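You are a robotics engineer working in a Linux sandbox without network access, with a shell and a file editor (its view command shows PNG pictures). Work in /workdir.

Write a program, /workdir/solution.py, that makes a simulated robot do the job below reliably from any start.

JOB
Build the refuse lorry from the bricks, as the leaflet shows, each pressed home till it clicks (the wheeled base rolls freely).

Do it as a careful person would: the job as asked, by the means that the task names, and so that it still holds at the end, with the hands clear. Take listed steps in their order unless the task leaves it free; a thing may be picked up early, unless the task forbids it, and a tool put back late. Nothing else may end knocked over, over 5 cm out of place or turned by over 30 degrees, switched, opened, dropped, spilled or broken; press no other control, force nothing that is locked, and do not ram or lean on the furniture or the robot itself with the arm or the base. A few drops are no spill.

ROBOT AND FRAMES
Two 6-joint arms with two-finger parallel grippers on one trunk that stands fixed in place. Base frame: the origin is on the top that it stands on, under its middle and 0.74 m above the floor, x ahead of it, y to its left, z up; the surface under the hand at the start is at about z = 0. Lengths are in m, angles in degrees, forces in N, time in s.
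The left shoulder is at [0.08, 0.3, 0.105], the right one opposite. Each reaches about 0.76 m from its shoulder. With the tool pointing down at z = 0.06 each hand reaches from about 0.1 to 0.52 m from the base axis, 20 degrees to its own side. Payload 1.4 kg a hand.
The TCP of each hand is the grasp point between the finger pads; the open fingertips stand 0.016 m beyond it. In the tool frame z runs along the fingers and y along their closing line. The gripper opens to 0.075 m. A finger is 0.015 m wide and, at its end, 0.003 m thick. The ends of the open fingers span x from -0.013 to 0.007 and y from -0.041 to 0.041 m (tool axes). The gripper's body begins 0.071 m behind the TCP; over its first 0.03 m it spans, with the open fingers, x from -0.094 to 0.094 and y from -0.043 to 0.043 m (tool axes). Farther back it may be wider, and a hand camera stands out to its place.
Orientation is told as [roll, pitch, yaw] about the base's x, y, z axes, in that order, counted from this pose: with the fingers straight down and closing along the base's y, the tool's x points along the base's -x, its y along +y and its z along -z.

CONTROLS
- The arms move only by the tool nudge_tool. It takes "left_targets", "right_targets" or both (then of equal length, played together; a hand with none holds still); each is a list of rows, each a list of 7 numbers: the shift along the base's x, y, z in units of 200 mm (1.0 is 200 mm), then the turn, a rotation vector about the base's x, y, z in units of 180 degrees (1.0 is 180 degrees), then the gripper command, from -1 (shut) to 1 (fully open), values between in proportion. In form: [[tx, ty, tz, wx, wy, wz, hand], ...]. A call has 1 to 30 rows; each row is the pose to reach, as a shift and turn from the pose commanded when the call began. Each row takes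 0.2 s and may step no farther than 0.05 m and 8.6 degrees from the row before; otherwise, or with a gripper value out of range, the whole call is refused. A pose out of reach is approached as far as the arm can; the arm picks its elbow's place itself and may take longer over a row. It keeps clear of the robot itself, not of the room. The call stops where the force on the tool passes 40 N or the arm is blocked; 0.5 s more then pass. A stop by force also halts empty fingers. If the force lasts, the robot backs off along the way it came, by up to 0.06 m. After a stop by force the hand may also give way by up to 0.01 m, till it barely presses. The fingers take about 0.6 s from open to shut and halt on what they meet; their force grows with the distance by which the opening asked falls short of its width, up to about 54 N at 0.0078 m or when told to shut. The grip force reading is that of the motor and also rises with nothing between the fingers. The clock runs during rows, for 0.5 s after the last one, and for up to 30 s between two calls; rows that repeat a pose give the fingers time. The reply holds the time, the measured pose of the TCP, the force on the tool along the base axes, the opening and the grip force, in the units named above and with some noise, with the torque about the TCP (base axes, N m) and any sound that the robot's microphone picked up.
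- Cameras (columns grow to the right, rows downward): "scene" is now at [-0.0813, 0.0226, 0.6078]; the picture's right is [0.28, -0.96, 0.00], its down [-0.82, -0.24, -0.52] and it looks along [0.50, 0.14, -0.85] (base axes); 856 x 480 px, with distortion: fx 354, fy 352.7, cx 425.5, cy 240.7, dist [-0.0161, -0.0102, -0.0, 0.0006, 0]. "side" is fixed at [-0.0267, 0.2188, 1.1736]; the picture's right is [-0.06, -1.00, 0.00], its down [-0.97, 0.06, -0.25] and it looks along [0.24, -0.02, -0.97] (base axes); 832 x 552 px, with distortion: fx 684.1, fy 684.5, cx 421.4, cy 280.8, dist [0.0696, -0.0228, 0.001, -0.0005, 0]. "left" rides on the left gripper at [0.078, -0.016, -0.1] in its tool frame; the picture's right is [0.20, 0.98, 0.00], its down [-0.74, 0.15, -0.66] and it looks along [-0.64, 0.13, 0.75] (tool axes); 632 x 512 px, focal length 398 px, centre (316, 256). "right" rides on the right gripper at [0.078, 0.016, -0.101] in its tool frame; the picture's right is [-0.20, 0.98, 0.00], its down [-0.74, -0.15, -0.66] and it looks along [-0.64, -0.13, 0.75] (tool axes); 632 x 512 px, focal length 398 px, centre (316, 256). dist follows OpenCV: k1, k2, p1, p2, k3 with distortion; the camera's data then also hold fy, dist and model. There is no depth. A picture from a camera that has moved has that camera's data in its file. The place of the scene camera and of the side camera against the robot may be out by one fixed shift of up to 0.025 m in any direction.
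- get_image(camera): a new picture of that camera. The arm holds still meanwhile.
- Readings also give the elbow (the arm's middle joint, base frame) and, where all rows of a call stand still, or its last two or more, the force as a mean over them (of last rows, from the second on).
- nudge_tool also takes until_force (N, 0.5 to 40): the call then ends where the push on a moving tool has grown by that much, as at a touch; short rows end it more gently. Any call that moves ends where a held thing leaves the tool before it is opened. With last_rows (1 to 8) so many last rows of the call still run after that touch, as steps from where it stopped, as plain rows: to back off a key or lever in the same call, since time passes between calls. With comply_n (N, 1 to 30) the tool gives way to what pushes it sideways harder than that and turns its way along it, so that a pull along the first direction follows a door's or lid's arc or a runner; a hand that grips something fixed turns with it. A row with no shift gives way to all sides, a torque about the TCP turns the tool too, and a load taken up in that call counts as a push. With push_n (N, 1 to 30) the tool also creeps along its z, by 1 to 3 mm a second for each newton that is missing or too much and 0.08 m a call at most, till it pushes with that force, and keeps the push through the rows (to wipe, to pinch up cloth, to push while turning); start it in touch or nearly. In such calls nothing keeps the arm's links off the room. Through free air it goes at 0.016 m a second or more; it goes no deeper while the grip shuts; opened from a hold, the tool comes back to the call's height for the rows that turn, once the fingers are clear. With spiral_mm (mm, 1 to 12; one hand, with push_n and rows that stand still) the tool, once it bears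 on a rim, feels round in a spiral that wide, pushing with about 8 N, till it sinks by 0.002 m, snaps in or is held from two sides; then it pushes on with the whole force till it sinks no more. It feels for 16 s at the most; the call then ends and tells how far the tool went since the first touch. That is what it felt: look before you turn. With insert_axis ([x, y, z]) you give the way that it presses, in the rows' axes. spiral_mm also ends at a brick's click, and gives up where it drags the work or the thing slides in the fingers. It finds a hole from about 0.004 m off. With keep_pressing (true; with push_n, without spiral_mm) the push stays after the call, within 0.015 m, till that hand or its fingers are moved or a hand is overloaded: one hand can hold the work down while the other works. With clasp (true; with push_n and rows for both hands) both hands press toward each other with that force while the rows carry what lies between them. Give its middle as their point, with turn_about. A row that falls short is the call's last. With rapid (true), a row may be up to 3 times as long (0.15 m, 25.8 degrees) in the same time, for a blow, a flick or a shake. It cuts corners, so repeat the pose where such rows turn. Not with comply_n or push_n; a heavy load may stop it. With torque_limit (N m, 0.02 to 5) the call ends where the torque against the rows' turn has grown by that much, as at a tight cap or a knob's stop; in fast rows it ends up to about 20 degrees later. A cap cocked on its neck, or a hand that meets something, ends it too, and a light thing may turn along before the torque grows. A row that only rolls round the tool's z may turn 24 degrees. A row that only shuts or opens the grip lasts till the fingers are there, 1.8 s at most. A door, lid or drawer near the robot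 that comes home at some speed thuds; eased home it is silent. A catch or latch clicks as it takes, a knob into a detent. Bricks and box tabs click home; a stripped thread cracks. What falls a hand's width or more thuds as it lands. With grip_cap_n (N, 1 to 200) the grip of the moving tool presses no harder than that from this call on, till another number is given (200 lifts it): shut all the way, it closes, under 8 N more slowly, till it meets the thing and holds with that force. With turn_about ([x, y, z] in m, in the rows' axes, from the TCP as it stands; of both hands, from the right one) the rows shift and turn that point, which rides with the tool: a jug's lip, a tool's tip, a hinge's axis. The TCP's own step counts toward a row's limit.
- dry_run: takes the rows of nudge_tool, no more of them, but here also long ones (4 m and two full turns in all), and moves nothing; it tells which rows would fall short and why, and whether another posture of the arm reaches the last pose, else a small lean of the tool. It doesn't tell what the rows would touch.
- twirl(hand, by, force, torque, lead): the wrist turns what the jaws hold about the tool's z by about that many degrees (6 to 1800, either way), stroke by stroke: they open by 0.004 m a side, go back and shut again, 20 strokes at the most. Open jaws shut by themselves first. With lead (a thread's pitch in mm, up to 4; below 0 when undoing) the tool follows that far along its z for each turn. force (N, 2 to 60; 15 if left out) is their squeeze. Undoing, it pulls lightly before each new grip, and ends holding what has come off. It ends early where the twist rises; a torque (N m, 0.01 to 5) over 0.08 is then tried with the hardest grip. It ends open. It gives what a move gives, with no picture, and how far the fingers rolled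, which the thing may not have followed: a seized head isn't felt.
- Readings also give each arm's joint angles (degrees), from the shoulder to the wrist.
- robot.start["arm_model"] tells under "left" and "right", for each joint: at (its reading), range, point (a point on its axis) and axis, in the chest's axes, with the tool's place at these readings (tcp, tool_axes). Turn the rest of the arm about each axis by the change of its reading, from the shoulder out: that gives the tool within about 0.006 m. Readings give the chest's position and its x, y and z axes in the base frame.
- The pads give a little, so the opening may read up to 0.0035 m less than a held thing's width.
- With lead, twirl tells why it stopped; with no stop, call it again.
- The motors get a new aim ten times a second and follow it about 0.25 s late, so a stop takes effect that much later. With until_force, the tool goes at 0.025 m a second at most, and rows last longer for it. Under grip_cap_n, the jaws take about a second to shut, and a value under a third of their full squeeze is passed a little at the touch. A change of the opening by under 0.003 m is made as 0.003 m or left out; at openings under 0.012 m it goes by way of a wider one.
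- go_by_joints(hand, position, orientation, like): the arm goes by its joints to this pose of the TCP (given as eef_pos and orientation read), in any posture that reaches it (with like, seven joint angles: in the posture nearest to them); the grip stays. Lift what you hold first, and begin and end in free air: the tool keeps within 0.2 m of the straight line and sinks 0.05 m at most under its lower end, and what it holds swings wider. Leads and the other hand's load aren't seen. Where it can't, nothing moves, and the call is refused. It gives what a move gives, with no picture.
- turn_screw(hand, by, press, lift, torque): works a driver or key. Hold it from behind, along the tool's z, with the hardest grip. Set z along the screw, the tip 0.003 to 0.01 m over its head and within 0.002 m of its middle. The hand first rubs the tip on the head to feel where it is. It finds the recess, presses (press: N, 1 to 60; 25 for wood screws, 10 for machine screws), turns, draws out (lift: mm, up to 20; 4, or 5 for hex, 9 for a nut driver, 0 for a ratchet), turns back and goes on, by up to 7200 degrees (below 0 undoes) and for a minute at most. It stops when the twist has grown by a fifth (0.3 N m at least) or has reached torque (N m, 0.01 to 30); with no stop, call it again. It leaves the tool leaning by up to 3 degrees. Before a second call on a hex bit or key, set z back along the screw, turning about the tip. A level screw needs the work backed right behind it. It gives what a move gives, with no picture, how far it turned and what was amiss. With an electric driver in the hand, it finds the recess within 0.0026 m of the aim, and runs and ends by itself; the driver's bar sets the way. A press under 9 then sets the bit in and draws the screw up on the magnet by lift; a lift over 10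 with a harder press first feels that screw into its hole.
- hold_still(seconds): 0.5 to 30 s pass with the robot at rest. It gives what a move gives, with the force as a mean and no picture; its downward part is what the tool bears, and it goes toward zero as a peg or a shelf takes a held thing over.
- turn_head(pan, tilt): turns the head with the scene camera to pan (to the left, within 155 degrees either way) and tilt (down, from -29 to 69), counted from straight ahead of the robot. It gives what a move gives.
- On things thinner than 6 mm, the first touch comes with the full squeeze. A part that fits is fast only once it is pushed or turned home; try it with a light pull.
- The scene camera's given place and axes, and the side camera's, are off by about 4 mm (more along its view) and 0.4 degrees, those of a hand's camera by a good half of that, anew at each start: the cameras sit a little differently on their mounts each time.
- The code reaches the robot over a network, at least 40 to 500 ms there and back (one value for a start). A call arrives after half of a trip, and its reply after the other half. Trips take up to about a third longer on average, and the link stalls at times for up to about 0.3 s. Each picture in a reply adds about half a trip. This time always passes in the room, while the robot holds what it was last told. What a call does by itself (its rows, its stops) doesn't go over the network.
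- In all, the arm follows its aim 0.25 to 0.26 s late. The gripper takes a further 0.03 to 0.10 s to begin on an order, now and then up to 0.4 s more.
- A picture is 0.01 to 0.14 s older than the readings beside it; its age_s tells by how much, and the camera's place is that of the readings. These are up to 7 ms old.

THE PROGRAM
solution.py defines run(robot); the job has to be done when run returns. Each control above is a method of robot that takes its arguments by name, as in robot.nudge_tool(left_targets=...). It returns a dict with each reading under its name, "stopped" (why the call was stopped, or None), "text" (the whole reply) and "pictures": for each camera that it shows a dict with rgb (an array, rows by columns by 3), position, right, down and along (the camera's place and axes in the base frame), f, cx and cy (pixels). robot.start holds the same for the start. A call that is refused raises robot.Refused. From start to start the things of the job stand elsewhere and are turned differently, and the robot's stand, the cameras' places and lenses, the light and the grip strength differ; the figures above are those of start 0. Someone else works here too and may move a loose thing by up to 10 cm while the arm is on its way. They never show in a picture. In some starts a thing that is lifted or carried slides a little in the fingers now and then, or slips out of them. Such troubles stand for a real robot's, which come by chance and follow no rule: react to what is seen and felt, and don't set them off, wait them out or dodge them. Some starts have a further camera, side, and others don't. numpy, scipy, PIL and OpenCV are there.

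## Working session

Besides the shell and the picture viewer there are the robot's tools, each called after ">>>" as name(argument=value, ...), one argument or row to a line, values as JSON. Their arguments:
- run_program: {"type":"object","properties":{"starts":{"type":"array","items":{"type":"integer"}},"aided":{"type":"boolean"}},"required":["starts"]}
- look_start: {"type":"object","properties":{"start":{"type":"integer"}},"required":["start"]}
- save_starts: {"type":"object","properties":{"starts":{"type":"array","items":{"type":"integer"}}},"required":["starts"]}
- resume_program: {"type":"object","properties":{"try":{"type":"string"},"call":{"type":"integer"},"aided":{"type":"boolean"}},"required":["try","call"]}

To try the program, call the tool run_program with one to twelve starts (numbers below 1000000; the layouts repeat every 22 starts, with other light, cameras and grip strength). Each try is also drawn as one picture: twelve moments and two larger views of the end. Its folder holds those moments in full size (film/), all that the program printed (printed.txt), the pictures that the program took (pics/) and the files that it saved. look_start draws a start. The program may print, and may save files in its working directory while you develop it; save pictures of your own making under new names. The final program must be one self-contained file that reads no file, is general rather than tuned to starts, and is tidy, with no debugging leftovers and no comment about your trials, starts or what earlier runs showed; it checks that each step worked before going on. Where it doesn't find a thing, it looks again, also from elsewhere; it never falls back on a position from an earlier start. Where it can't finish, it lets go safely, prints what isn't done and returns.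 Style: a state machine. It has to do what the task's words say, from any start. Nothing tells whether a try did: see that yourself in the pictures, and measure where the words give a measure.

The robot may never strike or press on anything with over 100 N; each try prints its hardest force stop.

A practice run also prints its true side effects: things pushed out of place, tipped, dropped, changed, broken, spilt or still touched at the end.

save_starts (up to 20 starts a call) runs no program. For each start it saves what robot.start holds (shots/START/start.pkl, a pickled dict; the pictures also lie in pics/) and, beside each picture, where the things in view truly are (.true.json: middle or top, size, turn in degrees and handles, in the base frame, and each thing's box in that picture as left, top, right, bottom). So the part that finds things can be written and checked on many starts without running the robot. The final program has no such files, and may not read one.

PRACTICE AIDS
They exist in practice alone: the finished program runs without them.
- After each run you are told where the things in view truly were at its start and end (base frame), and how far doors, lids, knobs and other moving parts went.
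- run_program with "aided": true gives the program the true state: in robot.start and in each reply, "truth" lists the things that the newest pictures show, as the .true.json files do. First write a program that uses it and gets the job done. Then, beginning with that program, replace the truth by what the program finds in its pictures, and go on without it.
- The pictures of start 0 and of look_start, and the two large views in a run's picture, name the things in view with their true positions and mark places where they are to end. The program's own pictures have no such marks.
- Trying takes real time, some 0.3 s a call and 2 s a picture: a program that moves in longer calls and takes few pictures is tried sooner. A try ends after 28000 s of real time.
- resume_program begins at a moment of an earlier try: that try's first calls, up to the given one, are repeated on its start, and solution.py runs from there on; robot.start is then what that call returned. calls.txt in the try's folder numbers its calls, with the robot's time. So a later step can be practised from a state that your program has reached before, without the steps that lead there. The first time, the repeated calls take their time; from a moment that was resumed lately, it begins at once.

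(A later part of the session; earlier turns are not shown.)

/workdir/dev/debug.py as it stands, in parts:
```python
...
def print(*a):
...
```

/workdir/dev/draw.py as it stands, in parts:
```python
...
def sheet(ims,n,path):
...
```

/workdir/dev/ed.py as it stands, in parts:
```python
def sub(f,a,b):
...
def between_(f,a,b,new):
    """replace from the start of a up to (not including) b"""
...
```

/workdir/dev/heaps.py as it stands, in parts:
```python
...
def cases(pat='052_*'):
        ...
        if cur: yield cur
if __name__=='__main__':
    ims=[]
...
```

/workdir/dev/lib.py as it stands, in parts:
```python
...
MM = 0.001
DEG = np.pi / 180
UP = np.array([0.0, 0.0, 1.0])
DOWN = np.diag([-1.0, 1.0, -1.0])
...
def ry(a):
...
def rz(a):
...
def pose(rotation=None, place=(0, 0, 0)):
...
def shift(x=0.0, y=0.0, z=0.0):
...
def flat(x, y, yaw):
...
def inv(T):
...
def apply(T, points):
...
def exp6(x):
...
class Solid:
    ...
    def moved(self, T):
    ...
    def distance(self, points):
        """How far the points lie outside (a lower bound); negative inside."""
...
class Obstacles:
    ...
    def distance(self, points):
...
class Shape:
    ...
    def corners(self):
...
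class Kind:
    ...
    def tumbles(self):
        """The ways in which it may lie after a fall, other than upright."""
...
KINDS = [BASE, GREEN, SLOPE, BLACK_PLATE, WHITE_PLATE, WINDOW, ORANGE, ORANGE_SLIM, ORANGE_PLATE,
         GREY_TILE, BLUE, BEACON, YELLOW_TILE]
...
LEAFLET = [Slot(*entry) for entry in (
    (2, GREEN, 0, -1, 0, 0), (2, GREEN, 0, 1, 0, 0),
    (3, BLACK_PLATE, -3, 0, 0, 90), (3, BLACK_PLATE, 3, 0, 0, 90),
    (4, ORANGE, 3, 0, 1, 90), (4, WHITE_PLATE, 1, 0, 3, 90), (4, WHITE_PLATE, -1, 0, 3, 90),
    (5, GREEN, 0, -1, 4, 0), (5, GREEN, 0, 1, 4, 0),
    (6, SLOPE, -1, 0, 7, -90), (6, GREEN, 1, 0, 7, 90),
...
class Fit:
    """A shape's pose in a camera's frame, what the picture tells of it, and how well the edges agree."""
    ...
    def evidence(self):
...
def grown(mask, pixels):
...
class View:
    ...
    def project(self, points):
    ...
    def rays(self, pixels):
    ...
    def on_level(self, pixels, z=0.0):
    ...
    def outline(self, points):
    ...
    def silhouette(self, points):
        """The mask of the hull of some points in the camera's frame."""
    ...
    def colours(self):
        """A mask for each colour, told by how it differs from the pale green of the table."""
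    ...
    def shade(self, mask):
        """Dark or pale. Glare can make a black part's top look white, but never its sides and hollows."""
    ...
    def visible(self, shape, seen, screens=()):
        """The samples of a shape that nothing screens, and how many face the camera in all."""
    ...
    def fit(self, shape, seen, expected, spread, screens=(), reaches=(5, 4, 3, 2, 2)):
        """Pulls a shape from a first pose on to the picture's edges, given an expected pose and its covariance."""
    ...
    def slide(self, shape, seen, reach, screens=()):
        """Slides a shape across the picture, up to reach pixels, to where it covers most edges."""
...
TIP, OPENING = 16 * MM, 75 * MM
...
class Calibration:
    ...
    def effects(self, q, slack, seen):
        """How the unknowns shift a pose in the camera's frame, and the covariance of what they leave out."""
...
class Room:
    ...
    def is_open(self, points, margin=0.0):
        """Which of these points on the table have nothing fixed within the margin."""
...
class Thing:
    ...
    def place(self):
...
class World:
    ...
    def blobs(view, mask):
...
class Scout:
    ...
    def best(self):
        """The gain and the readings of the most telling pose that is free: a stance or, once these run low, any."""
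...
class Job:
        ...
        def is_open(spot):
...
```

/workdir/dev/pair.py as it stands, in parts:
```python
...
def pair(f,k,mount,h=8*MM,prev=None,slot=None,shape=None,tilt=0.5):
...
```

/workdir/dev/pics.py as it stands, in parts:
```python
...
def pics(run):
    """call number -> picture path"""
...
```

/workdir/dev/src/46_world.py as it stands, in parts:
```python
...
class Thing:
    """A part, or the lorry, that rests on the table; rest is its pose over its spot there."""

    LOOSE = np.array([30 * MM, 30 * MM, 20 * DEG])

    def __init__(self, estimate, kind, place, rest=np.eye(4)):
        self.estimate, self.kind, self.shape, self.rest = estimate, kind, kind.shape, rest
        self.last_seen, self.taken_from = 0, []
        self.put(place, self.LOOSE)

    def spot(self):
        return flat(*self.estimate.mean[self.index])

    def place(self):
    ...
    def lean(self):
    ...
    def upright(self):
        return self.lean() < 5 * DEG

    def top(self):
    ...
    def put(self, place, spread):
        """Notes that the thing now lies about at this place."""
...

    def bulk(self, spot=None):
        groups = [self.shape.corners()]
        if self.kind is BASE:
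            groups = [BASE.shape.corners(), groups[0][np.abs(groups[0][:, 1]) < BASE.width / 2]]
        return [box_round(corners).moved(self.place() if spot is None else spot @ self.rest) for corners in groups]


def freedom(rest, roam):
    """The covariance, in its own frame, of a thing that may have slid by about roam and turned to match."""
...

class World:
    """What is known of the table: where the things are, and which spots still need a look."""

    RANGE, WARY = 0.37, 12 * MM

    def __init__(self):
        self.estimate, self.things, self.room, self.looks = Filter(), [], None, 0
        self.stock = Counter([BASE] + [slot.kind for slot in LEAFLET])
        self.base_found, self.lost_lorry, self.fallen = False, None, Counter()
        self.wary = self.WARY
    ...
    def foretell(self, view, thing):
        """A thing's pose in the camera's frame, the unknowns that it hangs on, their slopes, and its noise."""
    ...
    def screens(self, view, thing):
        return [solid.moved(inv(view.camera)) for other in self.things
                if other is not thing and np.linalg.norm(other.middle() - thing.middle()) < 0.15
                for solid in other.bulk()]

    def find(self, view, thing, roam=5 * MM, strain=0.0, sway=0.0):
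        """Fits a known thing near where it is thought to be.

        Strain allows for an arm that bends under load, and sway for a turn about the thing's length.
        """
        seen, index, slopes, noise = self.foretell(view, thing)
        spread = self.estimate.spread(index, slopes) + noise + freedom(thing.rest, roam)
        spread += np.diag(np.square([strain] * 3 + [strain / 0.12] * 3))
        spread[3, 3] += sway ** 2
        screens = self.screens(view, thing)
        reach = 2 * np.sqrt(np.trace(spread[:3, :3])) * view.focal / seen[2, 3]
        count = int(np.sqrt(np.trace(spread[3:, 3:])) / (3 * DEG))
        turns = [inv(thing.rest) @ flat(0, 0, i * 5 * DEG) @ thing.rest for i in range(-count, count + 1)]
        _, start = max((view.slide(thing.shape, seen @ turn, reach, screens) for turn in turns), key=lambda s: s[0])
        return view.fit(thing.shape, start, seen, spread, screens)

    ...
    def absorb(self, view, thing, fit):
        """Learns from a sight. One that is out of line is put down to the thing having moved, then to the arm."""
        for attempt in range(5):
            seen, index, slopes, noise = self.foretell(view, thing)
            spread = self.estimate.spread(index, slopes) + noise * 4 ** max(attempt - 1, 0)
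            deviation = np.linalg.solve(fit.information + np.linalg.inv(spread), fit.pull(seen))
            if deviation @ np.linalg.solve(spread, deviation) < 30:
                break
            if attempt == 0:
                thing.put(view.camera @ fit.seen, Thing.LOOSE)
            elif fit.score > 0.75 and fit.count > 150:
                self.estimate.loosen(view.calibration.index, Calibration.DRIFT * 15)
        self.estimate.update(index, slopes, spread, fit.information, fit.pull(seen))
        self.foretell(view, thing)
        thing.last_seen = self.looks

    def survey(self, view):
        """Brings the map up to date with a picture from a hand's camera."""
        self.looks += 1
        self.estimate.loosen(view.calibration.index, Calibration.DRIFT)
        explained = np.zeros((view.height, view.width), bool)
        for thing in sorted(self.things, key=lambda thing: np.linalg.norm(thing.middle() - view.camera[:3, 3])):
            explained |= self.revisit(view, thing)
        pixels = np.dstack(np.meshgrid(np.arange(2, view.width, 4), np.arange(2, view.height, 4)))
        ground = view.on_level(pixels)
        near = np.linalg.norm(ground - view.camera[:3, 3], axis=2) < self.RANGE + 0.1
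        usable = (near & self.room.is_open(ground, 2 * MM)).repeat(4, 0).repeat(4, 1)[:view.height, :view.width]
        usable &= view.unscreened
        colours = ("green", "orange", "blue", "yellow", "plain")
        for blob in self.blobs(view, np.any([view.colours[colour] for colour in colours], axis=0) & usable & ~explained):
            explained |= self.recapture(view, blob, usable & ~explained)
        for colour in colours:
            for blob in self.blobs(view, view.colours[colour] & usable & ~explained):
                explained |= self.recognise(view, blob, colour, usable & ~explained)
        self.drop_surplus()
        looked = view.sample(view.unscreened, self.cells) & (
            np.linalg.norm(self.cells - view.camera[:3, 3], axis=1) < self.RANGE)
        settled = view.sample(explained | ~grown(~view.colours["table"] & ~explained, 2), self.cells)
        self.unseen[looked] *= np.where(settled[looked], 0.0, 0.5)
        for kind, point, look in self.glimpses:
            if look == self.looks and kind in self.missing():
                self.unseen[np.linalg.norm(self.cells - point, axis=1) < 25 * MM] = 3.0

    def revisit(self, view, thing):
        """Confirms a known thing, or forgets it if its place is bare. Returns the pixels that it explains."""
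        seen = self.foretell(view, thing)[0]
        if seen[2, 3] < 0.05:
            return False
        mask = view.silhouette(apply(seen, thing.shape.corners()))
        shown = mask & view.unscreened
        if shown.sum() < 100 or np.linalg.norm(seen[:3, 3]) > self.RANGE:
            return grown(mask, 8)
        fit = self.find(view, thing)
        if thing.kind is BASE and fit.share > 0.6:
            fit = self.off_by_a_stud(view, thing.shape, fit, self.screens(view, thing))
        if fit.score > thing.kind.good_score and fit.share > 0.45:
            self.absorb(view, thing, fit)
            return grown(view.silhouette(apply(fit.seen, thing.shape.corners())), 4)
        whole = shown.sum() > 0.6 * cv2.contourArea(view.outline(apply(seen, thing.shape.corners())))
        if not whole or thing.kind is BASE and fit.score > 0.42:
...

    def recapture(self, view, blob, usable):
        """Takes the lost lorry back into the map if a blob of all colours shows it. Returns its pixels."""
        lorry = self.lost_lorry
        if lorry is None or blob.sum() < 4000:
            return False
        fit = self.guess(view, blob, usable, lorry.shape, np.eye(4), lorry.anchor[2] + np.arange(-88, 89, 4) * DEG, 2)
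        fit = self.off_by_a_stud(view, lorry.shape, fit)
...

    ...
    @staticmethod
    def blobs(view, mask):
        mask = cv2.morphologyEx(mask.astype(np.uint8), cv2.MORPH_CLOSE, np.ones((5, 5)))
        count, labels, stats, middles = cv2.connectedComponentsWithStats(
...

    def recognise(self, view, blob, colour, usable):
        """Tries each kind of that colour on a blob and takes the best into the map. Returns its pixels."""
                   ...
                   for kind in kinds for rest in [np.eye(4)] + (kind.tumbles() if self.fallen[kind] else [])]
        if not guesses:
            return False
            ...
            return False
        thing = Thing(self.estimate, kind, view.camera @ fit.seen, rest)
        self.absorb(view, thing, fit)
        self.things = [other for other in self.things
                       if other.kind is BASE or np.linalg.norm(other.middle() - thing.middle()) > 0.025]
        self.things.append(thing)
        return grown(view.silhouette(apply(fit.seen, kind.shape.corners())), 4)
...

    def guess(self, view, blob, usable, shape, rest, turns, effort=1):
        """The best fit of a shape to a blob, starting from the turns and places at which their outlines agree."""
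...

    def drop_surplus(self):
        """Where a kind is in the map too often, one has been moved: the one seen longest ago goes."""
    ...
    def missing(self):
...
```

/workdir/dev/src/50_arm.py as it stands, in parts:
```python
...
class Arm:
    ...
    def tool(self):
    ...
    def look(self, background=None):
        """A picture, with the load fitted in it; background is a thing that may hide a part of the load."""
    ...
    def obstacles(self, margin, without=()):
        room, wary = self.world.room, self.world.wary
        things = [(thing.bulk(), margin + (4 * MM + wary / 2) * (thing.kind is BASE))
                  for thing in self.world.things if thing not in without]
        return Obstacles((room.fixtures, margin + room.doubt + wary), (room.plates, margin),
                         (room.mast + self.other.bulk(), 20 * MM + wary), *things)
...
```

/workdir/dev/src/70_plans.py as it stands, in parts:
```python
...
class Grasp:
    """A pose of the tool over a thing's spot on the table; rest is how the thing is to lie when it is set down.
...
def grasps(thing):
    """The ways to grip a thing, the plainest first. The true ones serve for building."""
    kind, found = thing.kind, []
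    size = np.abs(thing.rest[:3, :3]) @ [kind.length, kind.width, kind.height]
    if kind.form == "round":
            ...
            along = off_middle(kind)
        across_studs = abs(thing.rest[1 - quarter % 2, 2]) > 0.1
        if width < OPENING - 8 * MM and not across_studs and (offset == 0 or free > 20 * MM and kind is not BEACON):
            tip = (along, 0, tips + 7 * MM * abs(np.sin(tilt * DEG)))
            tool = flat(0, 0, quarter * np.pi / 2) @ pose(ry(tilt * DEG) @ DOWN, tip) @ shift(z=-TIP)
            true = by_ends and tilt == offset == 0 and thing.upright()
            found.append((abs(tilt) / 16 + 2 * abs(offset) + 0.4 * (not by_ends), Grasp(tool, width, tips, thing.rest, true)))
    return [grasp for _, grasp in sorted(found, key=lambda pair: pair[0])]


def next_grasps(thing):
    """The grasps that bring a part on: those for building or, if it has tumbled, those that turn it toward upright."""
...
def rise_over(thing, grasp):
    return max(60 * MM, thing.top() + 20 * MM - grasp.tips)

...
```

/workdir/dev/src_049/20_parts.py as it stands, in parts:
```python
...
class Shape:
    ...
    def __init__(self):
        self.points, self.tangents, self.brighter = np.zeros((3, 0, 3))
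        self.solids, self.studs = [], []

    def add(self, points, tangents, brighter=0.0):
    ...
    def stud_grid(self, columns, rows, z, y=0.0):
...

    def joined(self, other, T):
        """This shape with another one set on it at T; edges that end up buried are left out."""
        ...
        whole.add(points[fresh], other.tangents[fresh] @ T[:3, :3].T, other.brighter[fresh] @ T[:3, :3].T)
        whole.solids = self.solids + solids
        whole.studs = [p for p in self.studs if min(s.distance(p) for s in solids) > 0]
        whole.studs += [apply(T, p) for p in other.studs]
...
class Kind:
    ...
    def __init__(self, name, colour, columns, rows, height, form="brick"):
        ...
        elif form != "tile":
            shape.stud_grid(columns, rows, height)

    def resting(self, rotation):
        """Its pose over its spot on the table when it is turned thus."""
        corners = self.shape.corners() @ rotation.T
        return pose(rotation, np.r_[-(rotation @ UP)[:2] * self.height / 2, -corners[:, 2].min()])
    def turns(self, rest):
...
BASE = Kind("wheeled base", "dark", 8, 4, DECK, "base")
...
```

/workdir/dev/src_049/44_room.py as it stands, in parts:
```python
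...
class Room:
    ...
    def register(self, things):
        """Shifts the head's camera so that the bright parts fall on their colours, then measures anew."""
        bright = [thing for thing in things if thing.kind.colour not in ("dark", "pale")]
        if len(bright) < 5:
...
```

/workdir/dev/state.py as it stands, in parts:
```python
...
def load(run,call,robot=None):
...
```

View /workdir/dev/t.png

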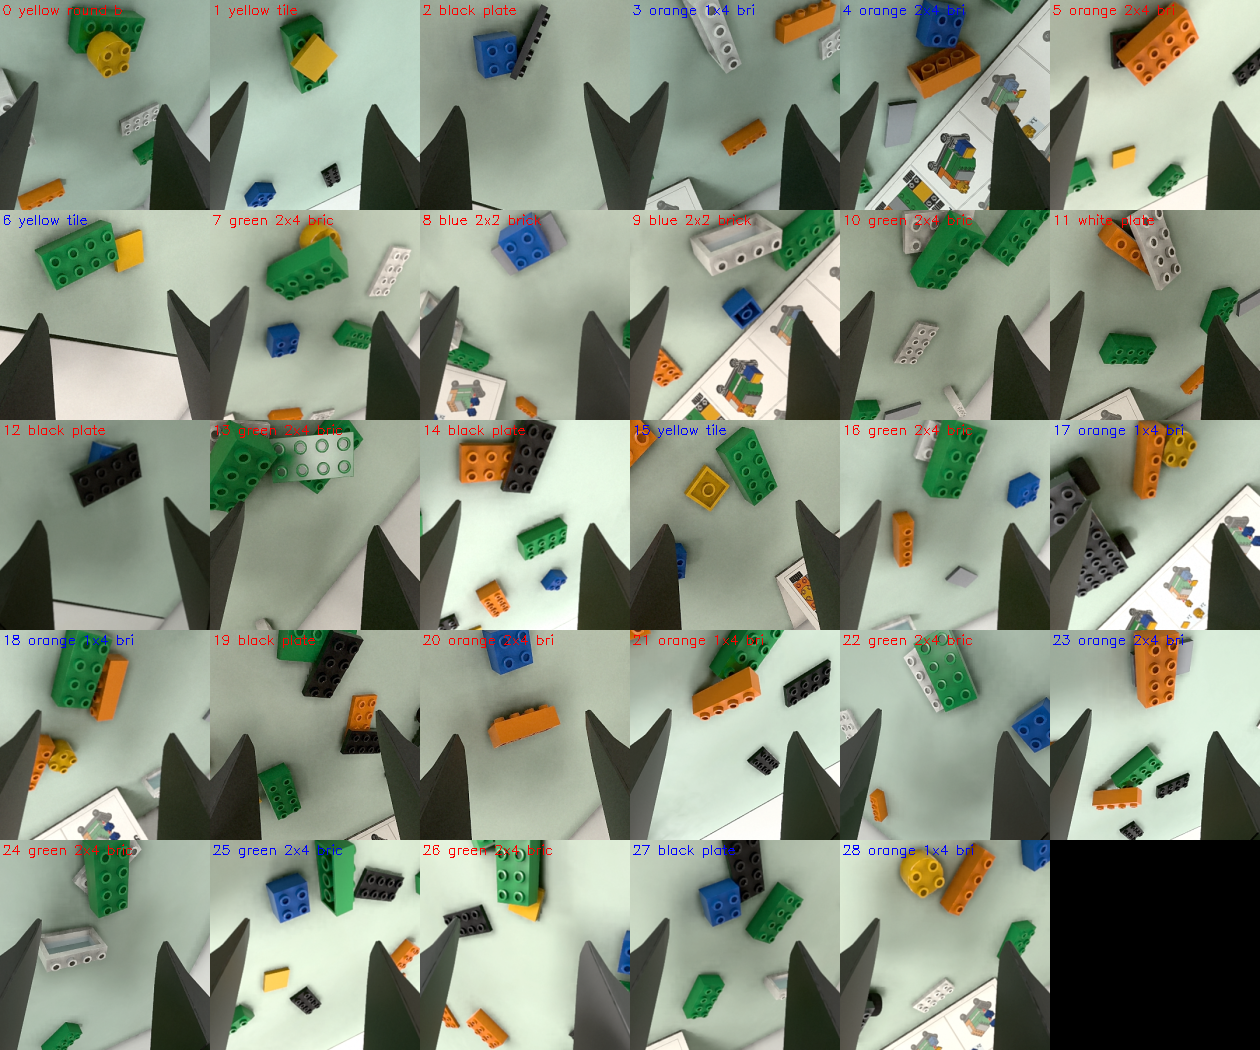

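```bash
cd /workdir; cp -r dev/src dev/src_052; sed -n 1,150p dev/src/10_geometry.py | grep -n "^def \|^class \|    def \|^import\|^from" ; sed -n '/^def flat(/,/^def box(/p' dev/src/10_geometry.py | head -80
```

```text
2:import itertools
3:from collections import Counter
4:from functools import cached_property, lru_cache
6:import cv2
7:import numpy as np
8:from scipy.linalg import block_diag
9:from scipy.spatial import ConvexHull
10:from scipy.spatial.transform import Rotation
20:def rx(a):
25:def ry(a):
30:def rz(a):
35:def pose(rotation=None, place=(0, 0, 0)):
43:def shift(x=0.0, y=0.0, z=0.0):
47:def flat(x, y, yaw):
51:def flat_terms(T):
55:def inv(T):
59:def apply(T, points):
63:def rotvec(R):
67:def exp6(x):
71:def log6(T):
75:def adjoint(T):
84:def bearing(v):
88:def wrap(a, period=2 * np.pi):
92:def unit(v):
96:def between(A, B, t):
101:class Solid:
104:    def __init__(self, corners, planes=None):
110:    def moved(self, T):
114:    def distance(self, points):
118:    def hides(self, points, eye, grow):
125:def box(low, high):
130:def box_round(points, margin=0.0):
134:class Obstacles:
137:    def __init__(self, *groups):
141:    def distances(self, points):
144:    def distance(self, points):
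147:    def clearances(self, balls):
def flat(x, y, yaw):
    return pose(rz(yaw), (x, y, 0))


def flat_terms(T):
    return np.array([T[0, 3], T[1, 3], np.arctan2(T[1, 0], T[0, 0])])


def inv(T):
    return pose(T[:3, :3].T, -T[:3, :3].T @ T[:3, 3])


def apply(T, points):
    return np.asarray(points) @ T[:3, :3].T + T[:3, 3]


def rotvec(R):
    return Rotation.from_matrix(R).as_rotvec()


def exp6(x):
    return pose(cv2.Rodrigues(np.array(x[3:], float))[0], x[:3])


def log6(T):
    return np.r_[T[:3, 3], rotvec(T[:3, :3])]


def adjoint(T):
    """Carries a small motion (shift, turn) from the frame T into T's parent."""
    R, p = T[:3, :3], T[:3, 3]
    A = np.zeros((6, 6))
    A[:3, :3] = A[3:, 3:] = R
    A[:3, 3:] = np.array([[0, -p[2], p[1]], [p[2], 0, -p[0]], [-p[1], p[0], 0]]) @ R
    return A


def bearing(v):
    return np.arctan2(v[1], v[0])


def wrap(a, period=2 * np.pi):
    return (a + period / 2) % period - period / 2


def unit(v):
    return v / (np.linalg.norm(v, axis=-1, keepdims=True) + 1e-12)


def between(A, B, t):
    """The pose a share t of the way from A to B."""
    return A @ exp6(log6(inv(A) @ B) * t)


class Solid:
    """A convex body, kept as its corners and its bounding planes."""

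    def __init__(self, corners, planes=None):
        self.corners = np.asarray(corners, float)
        if planes is None:
            planes = np.unique(ConvexHull(self.corners).equations.round(6), axis=0)
        self.planes = planes

    def moved(self, T):
        normals = self.planes[:, :3] @ T[:3, :3].T
        return Solid(apply(T, self.corners), np.c_[normals, self.planes[:, 3] - normals @ T[:3, 3]])

    def distance(self, points):
        """How far the points lie outside (a lower bound); negative inside."""
        return (points @ self.planes[:, :3].T + self.planes[:, 3]).max(-1)

    def hides(self, points, eye, grow):
        room = grow - (points @ self.planes[:, :3].T + self.planes[:, 3])
        rate = (eye - points) @ self.planes[:, :3].T
        t = room / np.where(np.abs(rate) < 1e-12, 1e-12, rate)
        return np.where(rate < 0, t, 0).max(1) < np.where(rate >= 0, t, 1).min(1)


def box(low, high):
```

```bash
cd /workdir; nproc; cat > dev/perch.py <<'E'
import sys;sys.path.insert(0,'/workdir/dev')
from heaps import *
import time
from multiprocessing import Pool
cv2.setNumThreads(1)
class Cam:
    def __init__(s,p): s.p=p
    def get_image(s,camera): return {'pictures':{camera:s.p}}
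def parts(thing,n):
    cols=[thing.kind.colour]*len(thing.kind.shape.solids)+[s.kind.colour for s in LEAFLET]
    return [(s.moved(thing.place()),c) for s,c in zip(thing.shape.solids,cols)]
N,TOP1,TOP2=1500,60,8
def guess_perch(view,blob,usable,kind,ceiling):
    chance=np.random.default_rng(0)
    shape=kind.shape;corners=shape.corners();corners=corners[ConvexHull(corners).vertices];mid=UP*kind.height/2
    blob,usable=(m[::4,::4].astype(np.uint8) for m in (blob,usable))
    def drawn(seen): return cv2.fillConvexPoly(np.zeros_like(blob),view.outline(apply(seen,corners)),1,shift=2)&usable
    def spot(mask):
        m=cv2.moments(mask,True);return view.rays(4*np.array([m['m10'],m['m01']])/max(m['m00'],1)),m['m00']
    def overlap(seen):
        m=drawn(seen);return np.count_nonzero(m&blob)/np.count_nonzero(m|blob)
    ray,area=spot(blob);sink=-(view.camera[:3,:3]@ray)[2];lies=[np.eye(4)]+kind.tumbles()
    def placed(R):
        low=-((corners-mid)@R.T)[:,2].min()
        near,far=(view.camera[2,3]-low-np.array([ceiling,0]))/sink
        turn,aim,depth=view.camera[:3,:3].T@R,ray,far*0.95
        for _ in range(3):
            r,a=spot(drawn(pose(turn,aim*depth-turn@mid)))
            if a: aim,depth=aim+ray-r,np.clip(depth*np.sqrt(a/area),max(near,.08),far)
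        return pose(turn,aim*depth-turn@mid)
    H=[]
    for i in range(N):
        lie=lies[0] if i%2 else lies[chance.integers(len(lies))]
        tilt=np.r_[chance.uniform(-36,36,2)*(i%5>0)*DEG,0]
        H.append((placed(rz(chance.uniform(0,2*np.pi))@cv2.Rodrigues(tilt)[0]@lie[:3,:3]),lie))
    H=sorted(H,key=lambda h:-overlap(h[0]))[:TOP1]
    S=sorted(((*view.slide(shape,h[0],16),h[1]) for h in H),key=lambda s:-s[0])[:TOP2]
    loose=np.diag(np.square([8*MM]*3+[12*DEG]*3))
    def refine(T): 
        f=view.fit(shape,T,T,loose,(),(8,6,5,4,3,3));return view.fit(shape,f.seen,f.seen,loose,(),(3,2,2))
    F=[(refine(s[1]),s[2]) for s in S]
    for _ in range(ROUNDS):
        f,lie=max(F,key=lambda f:f[0].evidence())
        H=[f.seen@shift(*mid)@exp6(np.r_[0,0,0,chance.normal(0,10*DEG,3)])@shift(*-mid) for _ in range(30)]
        H=[shift(*apply(h,mid)*chance.normal(0,.04))@h for h in H]
        S=sorted((view.slide(shape,h,20) for h in H),key=lambda s:-s[0])[:4]
        F+=[(refine(s[1]),lie) for s in S]
    f,lie=max(F,key=lambda f:f[0].evidence())
    return f,lie,overlap(f.seen)
ROUNDS=1
def job(a):
    i,c=a
    name,j=load(c['run'],c['call']);w=j.world;P=PP.pics('runs/'+c['run']);A={a.side:a for a in j.arms};kind=next(k for k in KINDS if k.name==c['kind'])
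    out=[];best=None
    for n in c['looks']:
        a=A[P[n].split('_')[-1][:-4]];a.robot=Cam(PP.load(P[n]));a.load=None;a.gap=c.get('gap',OPENING);v=a.look()
        pixels=np.dstack(np.meshgrid(np.arange(2,v.width,4),np.arange(2,v.height,4)));ground=v.on_level(pixels)
        usable=((np.linalg.norm(ground-v.camera[:3,3],axis=2)<.47)&w.room.is_open(ground,2*MM)).repeat(4,0).repeat(4,1)[:v.height,:v.width]&v.unscreened
        fam=('dark','pale') if kind.colour in('dark','pale') else (kind.colour,)
        for t in w.things:
            for s,col in parts(t,0):
                X=apply(inv(v.camera),s.corners)
                if col in fam and X[:,2].min()>.03: usable&=~grown(v.silhouette(X),8)
        for blob in w.blobs(v,v.colours['plain' if len(fam)>1 else kind.colour]&usable):
            t=time.time();f,lie,o=guess_perch(v,blob,usable,kind,c.get('ceiling',.03));T=v.camera@f.seen;m=apply(T,UP*kind.height/2)
            out.append(f"({f.score:.2f} {f.share:.2f} o{o:.2f} {(m-c['c']).round(3)*1000} t{np.arccos(np.clip(T[2,2],-1,1))/DEG:.0f})".replace('. ',' ').replace('  ',' '))
            if best is None or f.evidence()>best[0]:
                im=(255*(v.rgb/255.)**.8).astype(np.uint8);idx,_=v.visible(kind.shape,f.seen)
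                for p in v.project(apply(f.seen,kind.shape.points[idx])): cv2.circle(im,tuple(map(int,p)),1,(255,0,255),-1)
                u=v.project(apply(f.seen,UP*.005)).astype(int);im=np.pad(im,((120,120),(120,120),(0,0)))[max(u[1],0):max(u[1],0)+240,max(u[0],0):max(u[0],0)+240]
                im=cv2.resize(im,(180,180),interpolation=cv2.INTER_AREA);cv2.putText(im,f'{i} {f.score:.2f}',(2,14),0,.5,(255,0,0),1);best=(f.evidence(),im,time.time()-t)
    return f"{i} {c['kind'][:12]} "+' '.join(out)+(f' {best[2]:.1f}s' if best else ''),best and best[1]
if __name__=='__main__':
    C=[(i,c) for i,c in enumerate(cases()) if c['kind'] in c['missing']]
    with Pool(6) as p: R=p.map(job,C)
    for r in R: print(r[0])
    PP.sheet([r[1] for r in R if r[1] is not None],7,'dev/t.png')
E
export OMP_NUM_THREADS=1 OPENBLAS_NUM_THREADS=1; time python3 dev/perch.py | cut -c1-260
```

```text
2
0 yellow round (0.83 1.00 o0.93 [ 0 -2 35.] t1) (0.81 1.00 o0.93 [-1 -2 34.] t1) (0.82 1.00 o0.93 [-2 -0 35.] t1) (0.82 1.00 o0.94 [-0 -2 34.] t0) (0.82 1.00 o0.94 [-0 -2 35.] t0) 1.6s
1 yellow tile (0.95 1.00 o0.94 [-3 -4 30.] t1) (0.95 1.00 o0.90 [-4 -5 30.] t1) (0.96 1.00 o0.91 [-4 -5 29.] t1) (0.95 1.00 o0.95 [-4 -6 28.] t0) 1.5s
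2 black plate (0.66 1.00 o0.60 [-2 3 25.] t58) (0.74 1.00 o0.63 [ 1 3 22.] t57) (0.69 1.00 o0.60 [ 6 6 18.] t50) (0.83 1.00 o0.48 [ 5 3 15.] t54) (0.53 1.00 o0.27 [ 7 1 31.] t70) 2.1s
5 orange 2x4 b (0.85 1.00 o0.92 [ 3 -2 21.] t0) (0.88 1.00 o0.91 [ 2 -3 22.] t0) (0.85 1.00 o0.91 [ 2 -4 21.] t0) (0.85 1.00 o0.90 [ 1 -4 20.] t0) (0.83 1.00 o0.88 [ 2 -5 22.] t1) 2.1s
7 green 2x4 br (0.78 1.00 o0.91 [13 -9 25.] t33) (0.79 1.00 o0.93 [ 14 -10 26.] t33) (0.80 0.83 o0.95 [ 15 -10 25.] t32) (0.71 1.00 o0.83 [ 14 -11 25.] t33) (0.92 0.96 o0.93 [ 15 -10 25.] t32) 1.7s
8 blue 2x2 bri (0.85 1.00 o0.90 [-3 -4 15.] t0) 1.5s
9 blue 2x2 bri (0.87 0.79 o0.89 [ 66 -39 14.] t179) (0.83 1.00 o0.89 [ 68 -38 13.] t180) (0.89 1.00 o0.91 [ 67 -37 15.] t179) (0.62 1.00 o0.89 [ 66 -39 13.] t1) (0.95 0.27 o0.84 [ 76 -26 11.] t122) (0.83 0.74 o0.84 [-144  38  15.] t0) 1.8s
10 green 2x4 br (0.87 1.00 o0.92 [ 2 3 20.] t17) (0.84 1.00 o0.95 [ 1 3 20.] t17) (0.87 1.00 o0.95 [-0 4 20.] t17) (0.87 1.00 o0.95 [ 2 2 20.] t17) (0.92 1.00 o0.89 [ 0 3 20.] t17) 2.0s
11 white plate (0.91 1.00 o0.89 [-7 6 19.] t31) (0.89 1.00 o0.90 [-7 7 20.] t31) (0.89 1.00 o0.91 [-7 7 19.] t31) (0.91 1.00 o0.93 [-7 6 20.] t30) (0.84 1.00 o0.85 [-7 7 19.] t31) 2.0s
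12 black plate (0.83 1.00 o0.79 [ 5 -6 27.] t1) (0.83 1.00 o0.81 [ 5 -8 27.] t1) (0.79 1.00 o0.87 [ 6 -5 29.] t1) (0.71 1.00 o0.75 [ 4 -10 27.] t0) (0.76 1.00 o0.86 [ 4 -5 27.] t1) 2.0s
13 green 2x4 br (0.51 0.74 o0.75 [ 8 -41 38.] t166) (0.88 0.89 o0.88 [ 29 -61 19.] t17) (0.48 0.89 o0.82 [ 4 -44 29.] t149) (0.42 0.94 o0.80 [ -8 -34 45.] t44) (0.44 1.00 o0.58 [ 41 -42 68.] t94) 2.0s
14 black plate (0.83 1.00 o0.77 [ 1 -2 14.] t0) (0.78 1.00 o0.68 [ 1 -2 14.] t1) (0.82 1.00 o0.78 [ 2 -1 14.] t0) (0.75 1.00 o0.87 [ 0 -3 13.] t1) (0.81 1.00 o0.79 [ 2 -0 12.] t1) (0.66 1.00 o0.61 [35 96 18.] t142) 2.0s
16 green 2x4 br (0.86 1.00 o0.92 [-2 2 20.] t0) (0.80 1.00 o0.90 [-2 2 20.] t0) (0.85 1.00 o0.93 [-3 3 20.] t0) (0.86 1.00 o0.90 [-1 1 19.] t1) (0.85 1.00 o0.88 [-3 2 20.] t0) 1.9s
19 black plate (0.85 1.00 o0.68 [ 1 19 15.] t23) (0.84 1.00 o0.71 [-0 19 16.] t23) (0.88 1.00 o0.83 [-2 19 16.] t23) 1.9s
20 orange 2x4 b (0.65 1.00 o0.84 [ 26 -33 33.] t125) (0.64 1.00 o0.84 [ 25 -39 30.] t125) (0.71 0.80 o0.83 [ 41 -31 10.] t62) (0.71 1.00 o0.90 [ 36 -37 19.] t128) (0.60 0.70 o0.92 [ 35 -51 49.] t140) 1.5s
21 orange 1x4 b (0.85 1.00 o0.91 [-15 -11 27.] t33) (0.85 1.00 o0.93 [-17 -12 27.] t33) (0.86 0.91 o0.94 [-17 -12 26.] t32) (0.81 1.00 o0.76 [-18 -12 27.] t32) (0.73 0.67 o0.68 [-32 -22 19.] t20) 1.7s
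22 green 2x4 br (0.80 1.00 o0.78 [-2 -4 15.] t21) (0.84 1.00 o0.78 [-2 -3 16.] t22) (0.91 1.00 o0.82 [-1 -3 15.] t22) 1.5s
24 green 2x4 br (0.91 1.00 o0.92 [-4 -3 20.] t0) (0.87 1.00 o0.93 [-4 -2 20.] t1) (0.89 1.00 o0.91 [-5 -2 20.] t0) (0.89 1.00 o0.87 [-3 -3 20.] t0) (0.88 1.00 o0.94 [-4 -2 19.] t1) (0.76 0.28 o0.91 [-112 -154  19.] t38) 1.6s
26 green 2x4 br (0.87 1.00 o0.80 [-10 -4 15.] t7) (0.88 1.00 o0.87 [-12 -4 15.] t7) (0.71 1.00 o0.39 [ 0 -3 35.] t121) (0.88 1.00 o0.91 [-12 -5 14.] t8) 0.7s
real	0m29.190s
user	0m55.304s
sys	0m0.980s
```

View /workdir/dev/t.png

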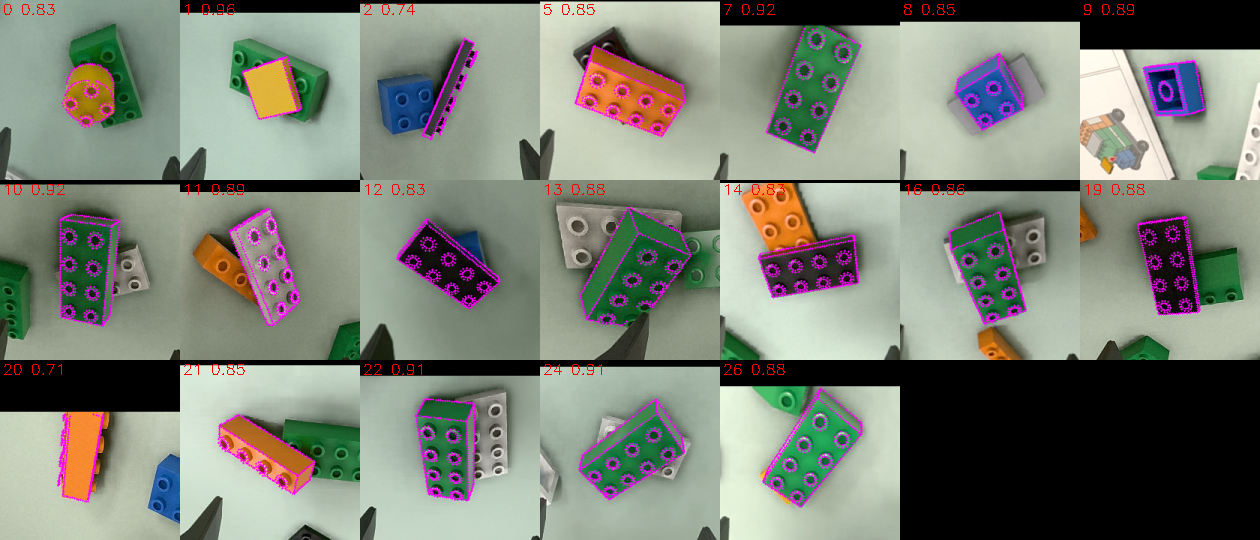

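```bash
cd /workdir; python3 - <<'E'
import sys;sys.path.insert(0,'dev')
from ed import *
# shapes know the colour of each solid
sub('20_parts.py',"        self.solids, self.studs = [], []\n","        self.solids, self.colours, self.studs = [], [], []\n")
sub('20_parts.py',"        whole.solids = self.solids + solids\n","        whole.solids, whole.colours = self.solids + solids, self.colours + other.colours\n")
sub('20_parts.py',"""            shape.stud_grid(columns, rows, height)

""","""            shape.stud_grid(columns, rows, height)
        self.hue = "plain" if colour in ("dark", "pale") else colour
        shape.colours = [self.hue] * len(shape.solids)

""")
sub('20_parts.py',"""    def joined(self, other, T):""","""    def hull(self):
        corners = self.corners()
        return corners[ConvexHull(corners).vertices]

    def joined(self, other, T):""")
sub('44_room.py','thing.kind.colour not in ("dark", "pale")]','thing.kind.hue != "plain"]')

sub('46_world.py','''    """A part, or the lorry, that rests on the table; rest is its pose over its spot there."""
''','''    """A part, or the lorry, that rests on the table; rest is its pose over its spot there.

    A part that has fallen on to other things is perched; lie is then how it would rest on the bare table.
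    """
''')
sub('46_world.py','''    def __init__(self, estimate, kind, place, rest=np.eye(4)):
        self.estimate, self.kind, self.shape, self.rest = estimate, kind, kind.shape, rest
        self.last_seen, self.taken_from = 0, []
''','''    def __init__(self, estimate, kind, place, rest, lie):
        self.estimate, self.kind, self.shape = estimate, kind, kind.shape
        self.rest, self.lie, self.perched = rest, lie, rest is not lie
        self.last_seen, self.taken_from, self.canopy = 0, [], 0.0
''')
sub('46_world.py',"return self.lean() < 5 * DEG","return self.lean() < 5 * DEG and not self.perched")
sub('46_world.py','''    def bulk(self, spot=None):
''','''    def bodies(self):
        return [solid.moved(self.place()) for solid in self.shape.solids]

    def bulk(self):
''')
sub('46_world.py',"moved(self.place() if spot is None else spot @ self.rest) for","moved(self.place()) for")
sub('46_world.py',"                for solid in other.bulk()]\n\n    def find(","                for solid in (other.bodies() if thing.perched else other.bulk())]\n\n    def find(")
sub('46_world.py','''        explained = np.zeros((view.height, view.width), bool)
        for thing in sorted(self.things, key=lambda thing: np.linalg.norm(thing.middle() - view.camera[:3, 3])):
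            explained |= self.revisit(view, thing)
''','')
sub('46_world.py','''        usable &= view.unscreened
''','''        usable &= view.unscreened
        for kind in self.missing():
            if self.fallen[kind] and self.lost_lorry is None:
                self.find_fallen(view, usable, kind)
        explained = np.zeros((view.height, view.width), bool)
        for thing in sorted(self.things, key=lambda thing: np.linalg.norm(thing.middle() - view.camera[:3, 3])):
            explained |= self.revisit(view, thing)
''')
sub('46_world.py','''        for blob in self.blobs(view, np.any([view.colours[colour] for colour in colours], axis=0) & usable & ~explained):
            explained |= self.recapture(view, blob, usable & ~explained)
        for colour in colours:
            for blob in self.blobs(view, view.colours[colour] & usable & ~explained):
                explained |= self.recognise(view, blob, colour, usable & ~explained)
''','''        for mask in self.patches(view, np.any([view.colours[hue] for hue in hues], axis=0) & usable & ~explained):
            explained |= self.recapture(Blob(view, mask, usable & ~explained))
        for hue in hues:
            for mask in self.patches(view, view.colours[hue] & usable & ~explained):
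                explained |= self.recognise(Blob(view, mask, usable & ~explained), hue)
''')
sub('46_world.py','        colours = ("green", "orange", "blue", "yellow", "plain")\n','        hues = ("green", "orange", "blue", "yellow", "plain")\n')
sub('46_world.py',"        fit = self.find(view, thing)\n        if thing.kind is BASE and fit.share","        fit = self.find(view, thing, strain=2 * MM * thing.perched)\n        if thing.kind is BASE and fit.share")
sub('46_world.py','''        for attempt in range(5):
            seen, index, slopes, noise = self.foretell(view, thing)
''','''        thing.last_seen = self.looks
        if thing.perched:
            return thing.put(view.camera @ fit.seen, Thing.LOOSE / 10)
        for attempt in range(5):
            seen, index, slopes, noise = self.foretell(view, thing)
''')
sub('46_world.py',"        self.foretell(view, thing)\n        thing.last_seen = self.looks\n","        self.foretell(view, thing)\n")
sub('46_world.py','''    def recapture(self, view, blob, usable):''','''    def recapture(self, blob):''')
sub('46_world.py','''        lorry = self.lost_lorry
        if lorry is None or blob.sum() < 4000:''','''        view, lorry = blob.view, self.lost_lorry
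        if lorry is None or blob.mask.sum() < 4000:''')
sub('46_world.py',"self.guess(view, blob, usable, lorry.shape,","self.guess(blob, lorry.shape,")
sub('46_world.py',"    def blobs(view, mask):\n",'    def patches(view, mask):\n        """The masks of the patches that are near enough and large enough to be a part."""\n')
between_('46_world.py',"    def recognise(self, view, blob, colour, usable):","        if not guesses:",'''    def recognise(self, blob, hue):
        """Tries each kind of that hue on a blob and takes the best into the map. Returns its pixels."""
        view, colour = blob.view, blob.view.shade(blob.mask) if hue == "plain" else hue
        kinds = [kind for kind in KINDS if kind.colour == colour and self.stock[kind] and not (kind is BASE and self.base_found)]
        guesses = [(self.guess(blob, kind.shape, rest, kind.turns(rest)), kind, rest)
                   for kind in kinds for rest in [np.eye(4)] + (kind.tumbles() if self.fallen[kind] else [])]
''')
sub('46_world.py',"view.camera @ fit.seen, rest)\n        self.absorb","view.camera @ fit.seen, rest, rest)\n        self.absorb")
sub('46_world.py','''        self.things = [other for other in self.things
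                       if other.kind is BASE or np.linalg.norm(other.middle() - thing.middle()) > 0.025]
''','''        self.things = [other for other in self.things if other.kind is BASE or other.perched
                       or np.linalg.norm(other.middle() - thing.middle()) > 0.025]
''')
between_('46_world.py',"    def guess(self, view, blob, usable, shape, rest, turns, effort=1):","    def drop_surplus",'''    def guess(self, blob, shape, rest, turns, effort=1):
        """The best fit to a blob of a shape that rests on the table, from the turns at which their outlines agree."""
        view, hull = blob.view, shape.hull()
        poses = [blob.laid_over(hull, flat(0, 0, turn) @ rest, 3 * effort) for turn in turns]
        overlaps = np.array([blob.overlap(hull, seen) for seen in poses])
        chosen = [poses[i] for i in np.argsort(-overlaps)[:12 * effort] if overlaps[i] > max(0.45, overlaps.max() - 0.12)]
        starts = sorted(((*view.slide(shape, seen, 12 * effort ** 2), seen) for seen in chosen), key=lambda s: -s[0])
        fits = [Fit(poses[0])]
        for _, start, seen in starts[:3 * effort]:
            slopes, noise = view.calibration.effects(view.q, view.slack, seen)
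            spread = self.estimate.spread(view.calibration.index, slopes) + noise + freedom(rest, 20 * MM)
            fits.append(view.fit(shape, start, seen, spread))
        return max((fit for fit in fits if fit.count == 0 or blob.overlap(hull, fit.seen) > 0.5), key=Fit.evidence)

    def find_fallen(self, view, usable, kind):
        """Looks for a fallen part at any height and slant, wherever its hue shows and no known thing has that hue."""
        for thing in self.things:
            for solid, hue in zip(thing.bodies(), thing.shape.colours):
                corners = apply(inv(view.camera), solid.corners)
                if hue == kind.hue and corners[:, 2].min() > 0.03:
                    usable = usable & ~grown(view.silhouette(corners), 8)
        for mask in self.patches(view, view.colours[kind.hue] & usable):
            fit, lie = Blob(view, mask, usable).fit_freely(kind, max(thing.top() for thing in self.things))
            place, hull = view.camera @ fit.seen, kind.shape.hull()
            turn = (place @ inv(lie))[:2, :2]
            spot = flat(*apply(place, UP * kind.height / 2)[:2], np.arctan2(turn[1, 0] - turn[0, 1], np.trace(turn)))
            corners = apply(place, hull)
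            level = np.abs(corners - apply(spot @ lie, hull))[:, 2].max() < 4.5 * MM
            near = [thing for thing in self.things if thing.bulk()[0].distance(corners * [1, 1, 0]).min() < 30 * MM]
            canopy = max([thing.top() for thing in near] + [12 * MM])
            if fit.score > 0.77 and fit.share > 0.8 and corners[:, 2].min() < canopy + 5 * MM:
                thing = Thing(self.estimate, kind, place, lie if level else inv(spot) @ place, lie)
                thing.canopy = canopy * thing.perched
                return self.things.append(thing)

''')
sub('46_world.py','''class World:
''','''class Blob:
    """A patch of one hue in a picture, to be matched with outlines as far as the picture is usable."""

    def __init__(self, view, mask, usable):
        self.view, self.mask = view, mask
        self.small, self.usable = (image[::4, ::4].astype(np.uint8) for image in (mask, usable))
        self.middle, self.area = self.measure(self.small)

    @staticmethod
    def measure(small):
        moments = cv2.moments(small)
        return 4 * np.array([moments["m10"], moments["m01"]]) / max(moments["m00"], 1), moments["m00"]

    def drawn(self, hull, seen):
        return cv2.fillConvexPoly(np.zeros_like(self.small), self.view.outline(apply(seen, hull)), 1, shift=2) & self.usable

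    def overlap(self, hull, seen):
        small = self.drawn(hull, seen)
        return np.count_nonzero(small & self.small) / np.count_nonzero(small | self.small)

    def laid_over(self, hull, rest, rounds):
        """The pose, in the camera's frame, of a hull that is shifted along the table till its outline is on the blob."""
        view, level = self.view, apply(rest, hull)[:, 2].max() / 2
        target = view.on_level(self.middle, level)
        place = shift(*target[:2]) @ rest
        for _ in range(rounds):
            middle, area = self.measure(self.drawn(hull, inv(view.camera) @ place))
            if area:
                place = shift(*target - view.on_level(middle, level)) @ place
        return inv(view.camera) @ place

    def hung_over(self, hull, rotation, ceiling):
        """Likewise for a hull that may also be raised, up to a ceiling, till its outline is as large as the blob."""
        view, centre = self.view, hull.mean(0)
        aim, turn = view.rays(self.middle), view.camera[:3, :3].T @ rotation
        drop = view.camera[2, 3] + ((hull - centre) @ rotation[2]).min()
        near, far = np.maximum(np.array([drop - ceiling, drop]) / -(view.camera[2, :3] @ aim), 0.08)
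        depth = far
        for _ in range(3):
            middle, area = self.measure(self.drawn(hull, pose(turn, aim * depth - turn @ centre)))
            if area:
                aim = aim + view.rays(self.middle) - view.rays(middle)
                depth = np.clip(depth * np.sqrt(area / self.area), near, far)
        return pose(turn, aim * depth - turn @ centre)

    def fit_freely(self, kind, ceiling):
        """The best fit of a part at any slant, from starts drawn by chance, and the flat rest that is nearest to it."""
        view, shape, hull, chance = self.view, kind.shape, kind.shape.hull(), np.random.default_rng(self.mask.sum())
        lies, loose = [np.eye(4)] + kind.tumbles(), np.diag(np.square([8 * MM] * 3 + [12 * DEG] * 3))

        def start(lie, slant):
            T = flat(0, 0, chance.uniform(0, 2 * np.pi)) @ exp6(np.r_[0, 0, 0, chance.uniform(-slant, slant, 2), 0]) @ lie
            return self.hung_over(hull, T[:3, :3], ceiling), lie

        def jolted(seen):
            centre = shift(*apply(seen, hull.mean(0)))
            return centre @ exp6(np.r_[centre[:3, 3] * chance.normal(0, 0.04), chance.normal(0, 10 * DEG, 3)]) @ inv(centre) @ seen

        def best_of(starts, count):
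            fits = []
            for _, seen, lie in sorted(((*view.slide(shape, seen, 18), lie) for seen, lie in starts), key=lambda s: -s[0])[:count]:
                seen = view.fit(shape, seen, seen, loose, (), (8, 6, 5, 4, 3, 3)).seen
                fit = view.fit(shape, seen, seen, loose, (), (3, 2, 2))
                fits.append((fit if self.overlap(hull, fit.seen) > 0.55 else Fit(fit.seen), lie))
            return max(fits, key=lambda pair: pair[0].evidence())

        starts = [start(lies[i % 2 * chance.integers(len(lies))], 36 * DEG * (i % 5 > 0)) for i in range(1600)]
        fit, lie = best_of(sorted(starts, key=lambda pair: -self.overlap(hull, pair[0]))[:60], 8)
        return best_of([(fit.seen, lie)] + [(jolted(fit.seen), lie) for _ in range(30)], 5)


class World:
''')

sub('50_arm.py','''        things = [(thing.bulk(), margin + (4 * MM + wary / 2) * (thing.kind is BASE))
                  for thing in self.world.things if thing not in without]
''','''        close = any(thing.perched for thing in without)
        things = [(thing.bodies(), margin) if close else (thing.bulk(), margin + (4 * MM + wary / 2) * (thing.kind is BASE))
                  for thing in self.world.things if thing not in without]
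''')
sub('70_plans.py','''    kind, found = thing.kind, []
    size = np.abs(thing.rest[:3, :3]) @''','''    kind, lie, found = thing.kind, thing.lie, []
    size = np.abs(lie[:3, :3]) @''')
sub('70_plans.py',"abs(thing.rest[1 - quarter % 2, 2]) > 0.1","abs(lie[1 - quarter % 2, 2]) > 0.1")
between_('70_plans.py',"            tool = flat(0, 0, quarter * np.pi / 2) @ pose(","    return [grasp for _, grasp in sorted(found, key=lambda pair: pair[0])]\n\n\ndef next",
'''            tool = thing.rest @ inv(lie) @ flat(0, 0, quarter * np.pi / 2) @ pose(ry(tilt * DEG) @ DOWN, tip)
            grasp = Grasp(tool @ shift(z=-TIP), width, tips + tool[2, 3] - tip[2], lie,
                          by_ends and tilt == offset == 0 and thing.upright())
            if abs(tool[2, 1]) < 0.45:
                found.append((abs(tilt) / 16 + 2 * abs(offset) + 0.4 * (not by_ends) + 8 * abs(tool[2, 1]), grasp))
''')
sub('70_plans.py',"return max(60 * MM, thing.top() + 20 * MM - grasp.tips)","return max(60 * MM, max(thing.top(), thing.canopy) + 20 * MM - grasp.tips)")
E
grep -n "\.bulk(" dev/src/*.py | grep -v "bulk()" ; grep -n "Thing(" dev/src/*.py; grep -n "self.site\b" dev/src/70_plans.py
```

```text
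dev/src/46_world.py:329:        thing = Thing(self.estimate, kind, view.camera @ fit.seen, rest, rest)
dev/src/46_world.py:376:                thing = Thing(self.estimate, kind, place, lie if level else inv(spot) @ place, lie)
101:        self.site = None
135:        lorry = box((-0.064, -0.047, 0), (0.064, 0.047, 0.1)).moved(self.site)
141:        cost += np.maximum(0.18 - np.linalg.norm(cells - self.site[:3, 3], axis=1), 0)
191:                        key=lambda thing: np.linalg.norm(thing.middle() - self.site[:3, 3]))
303:        cells = self.free_spots(arm, arm.load.thing, False) + [self.site[:3, 3]]
```

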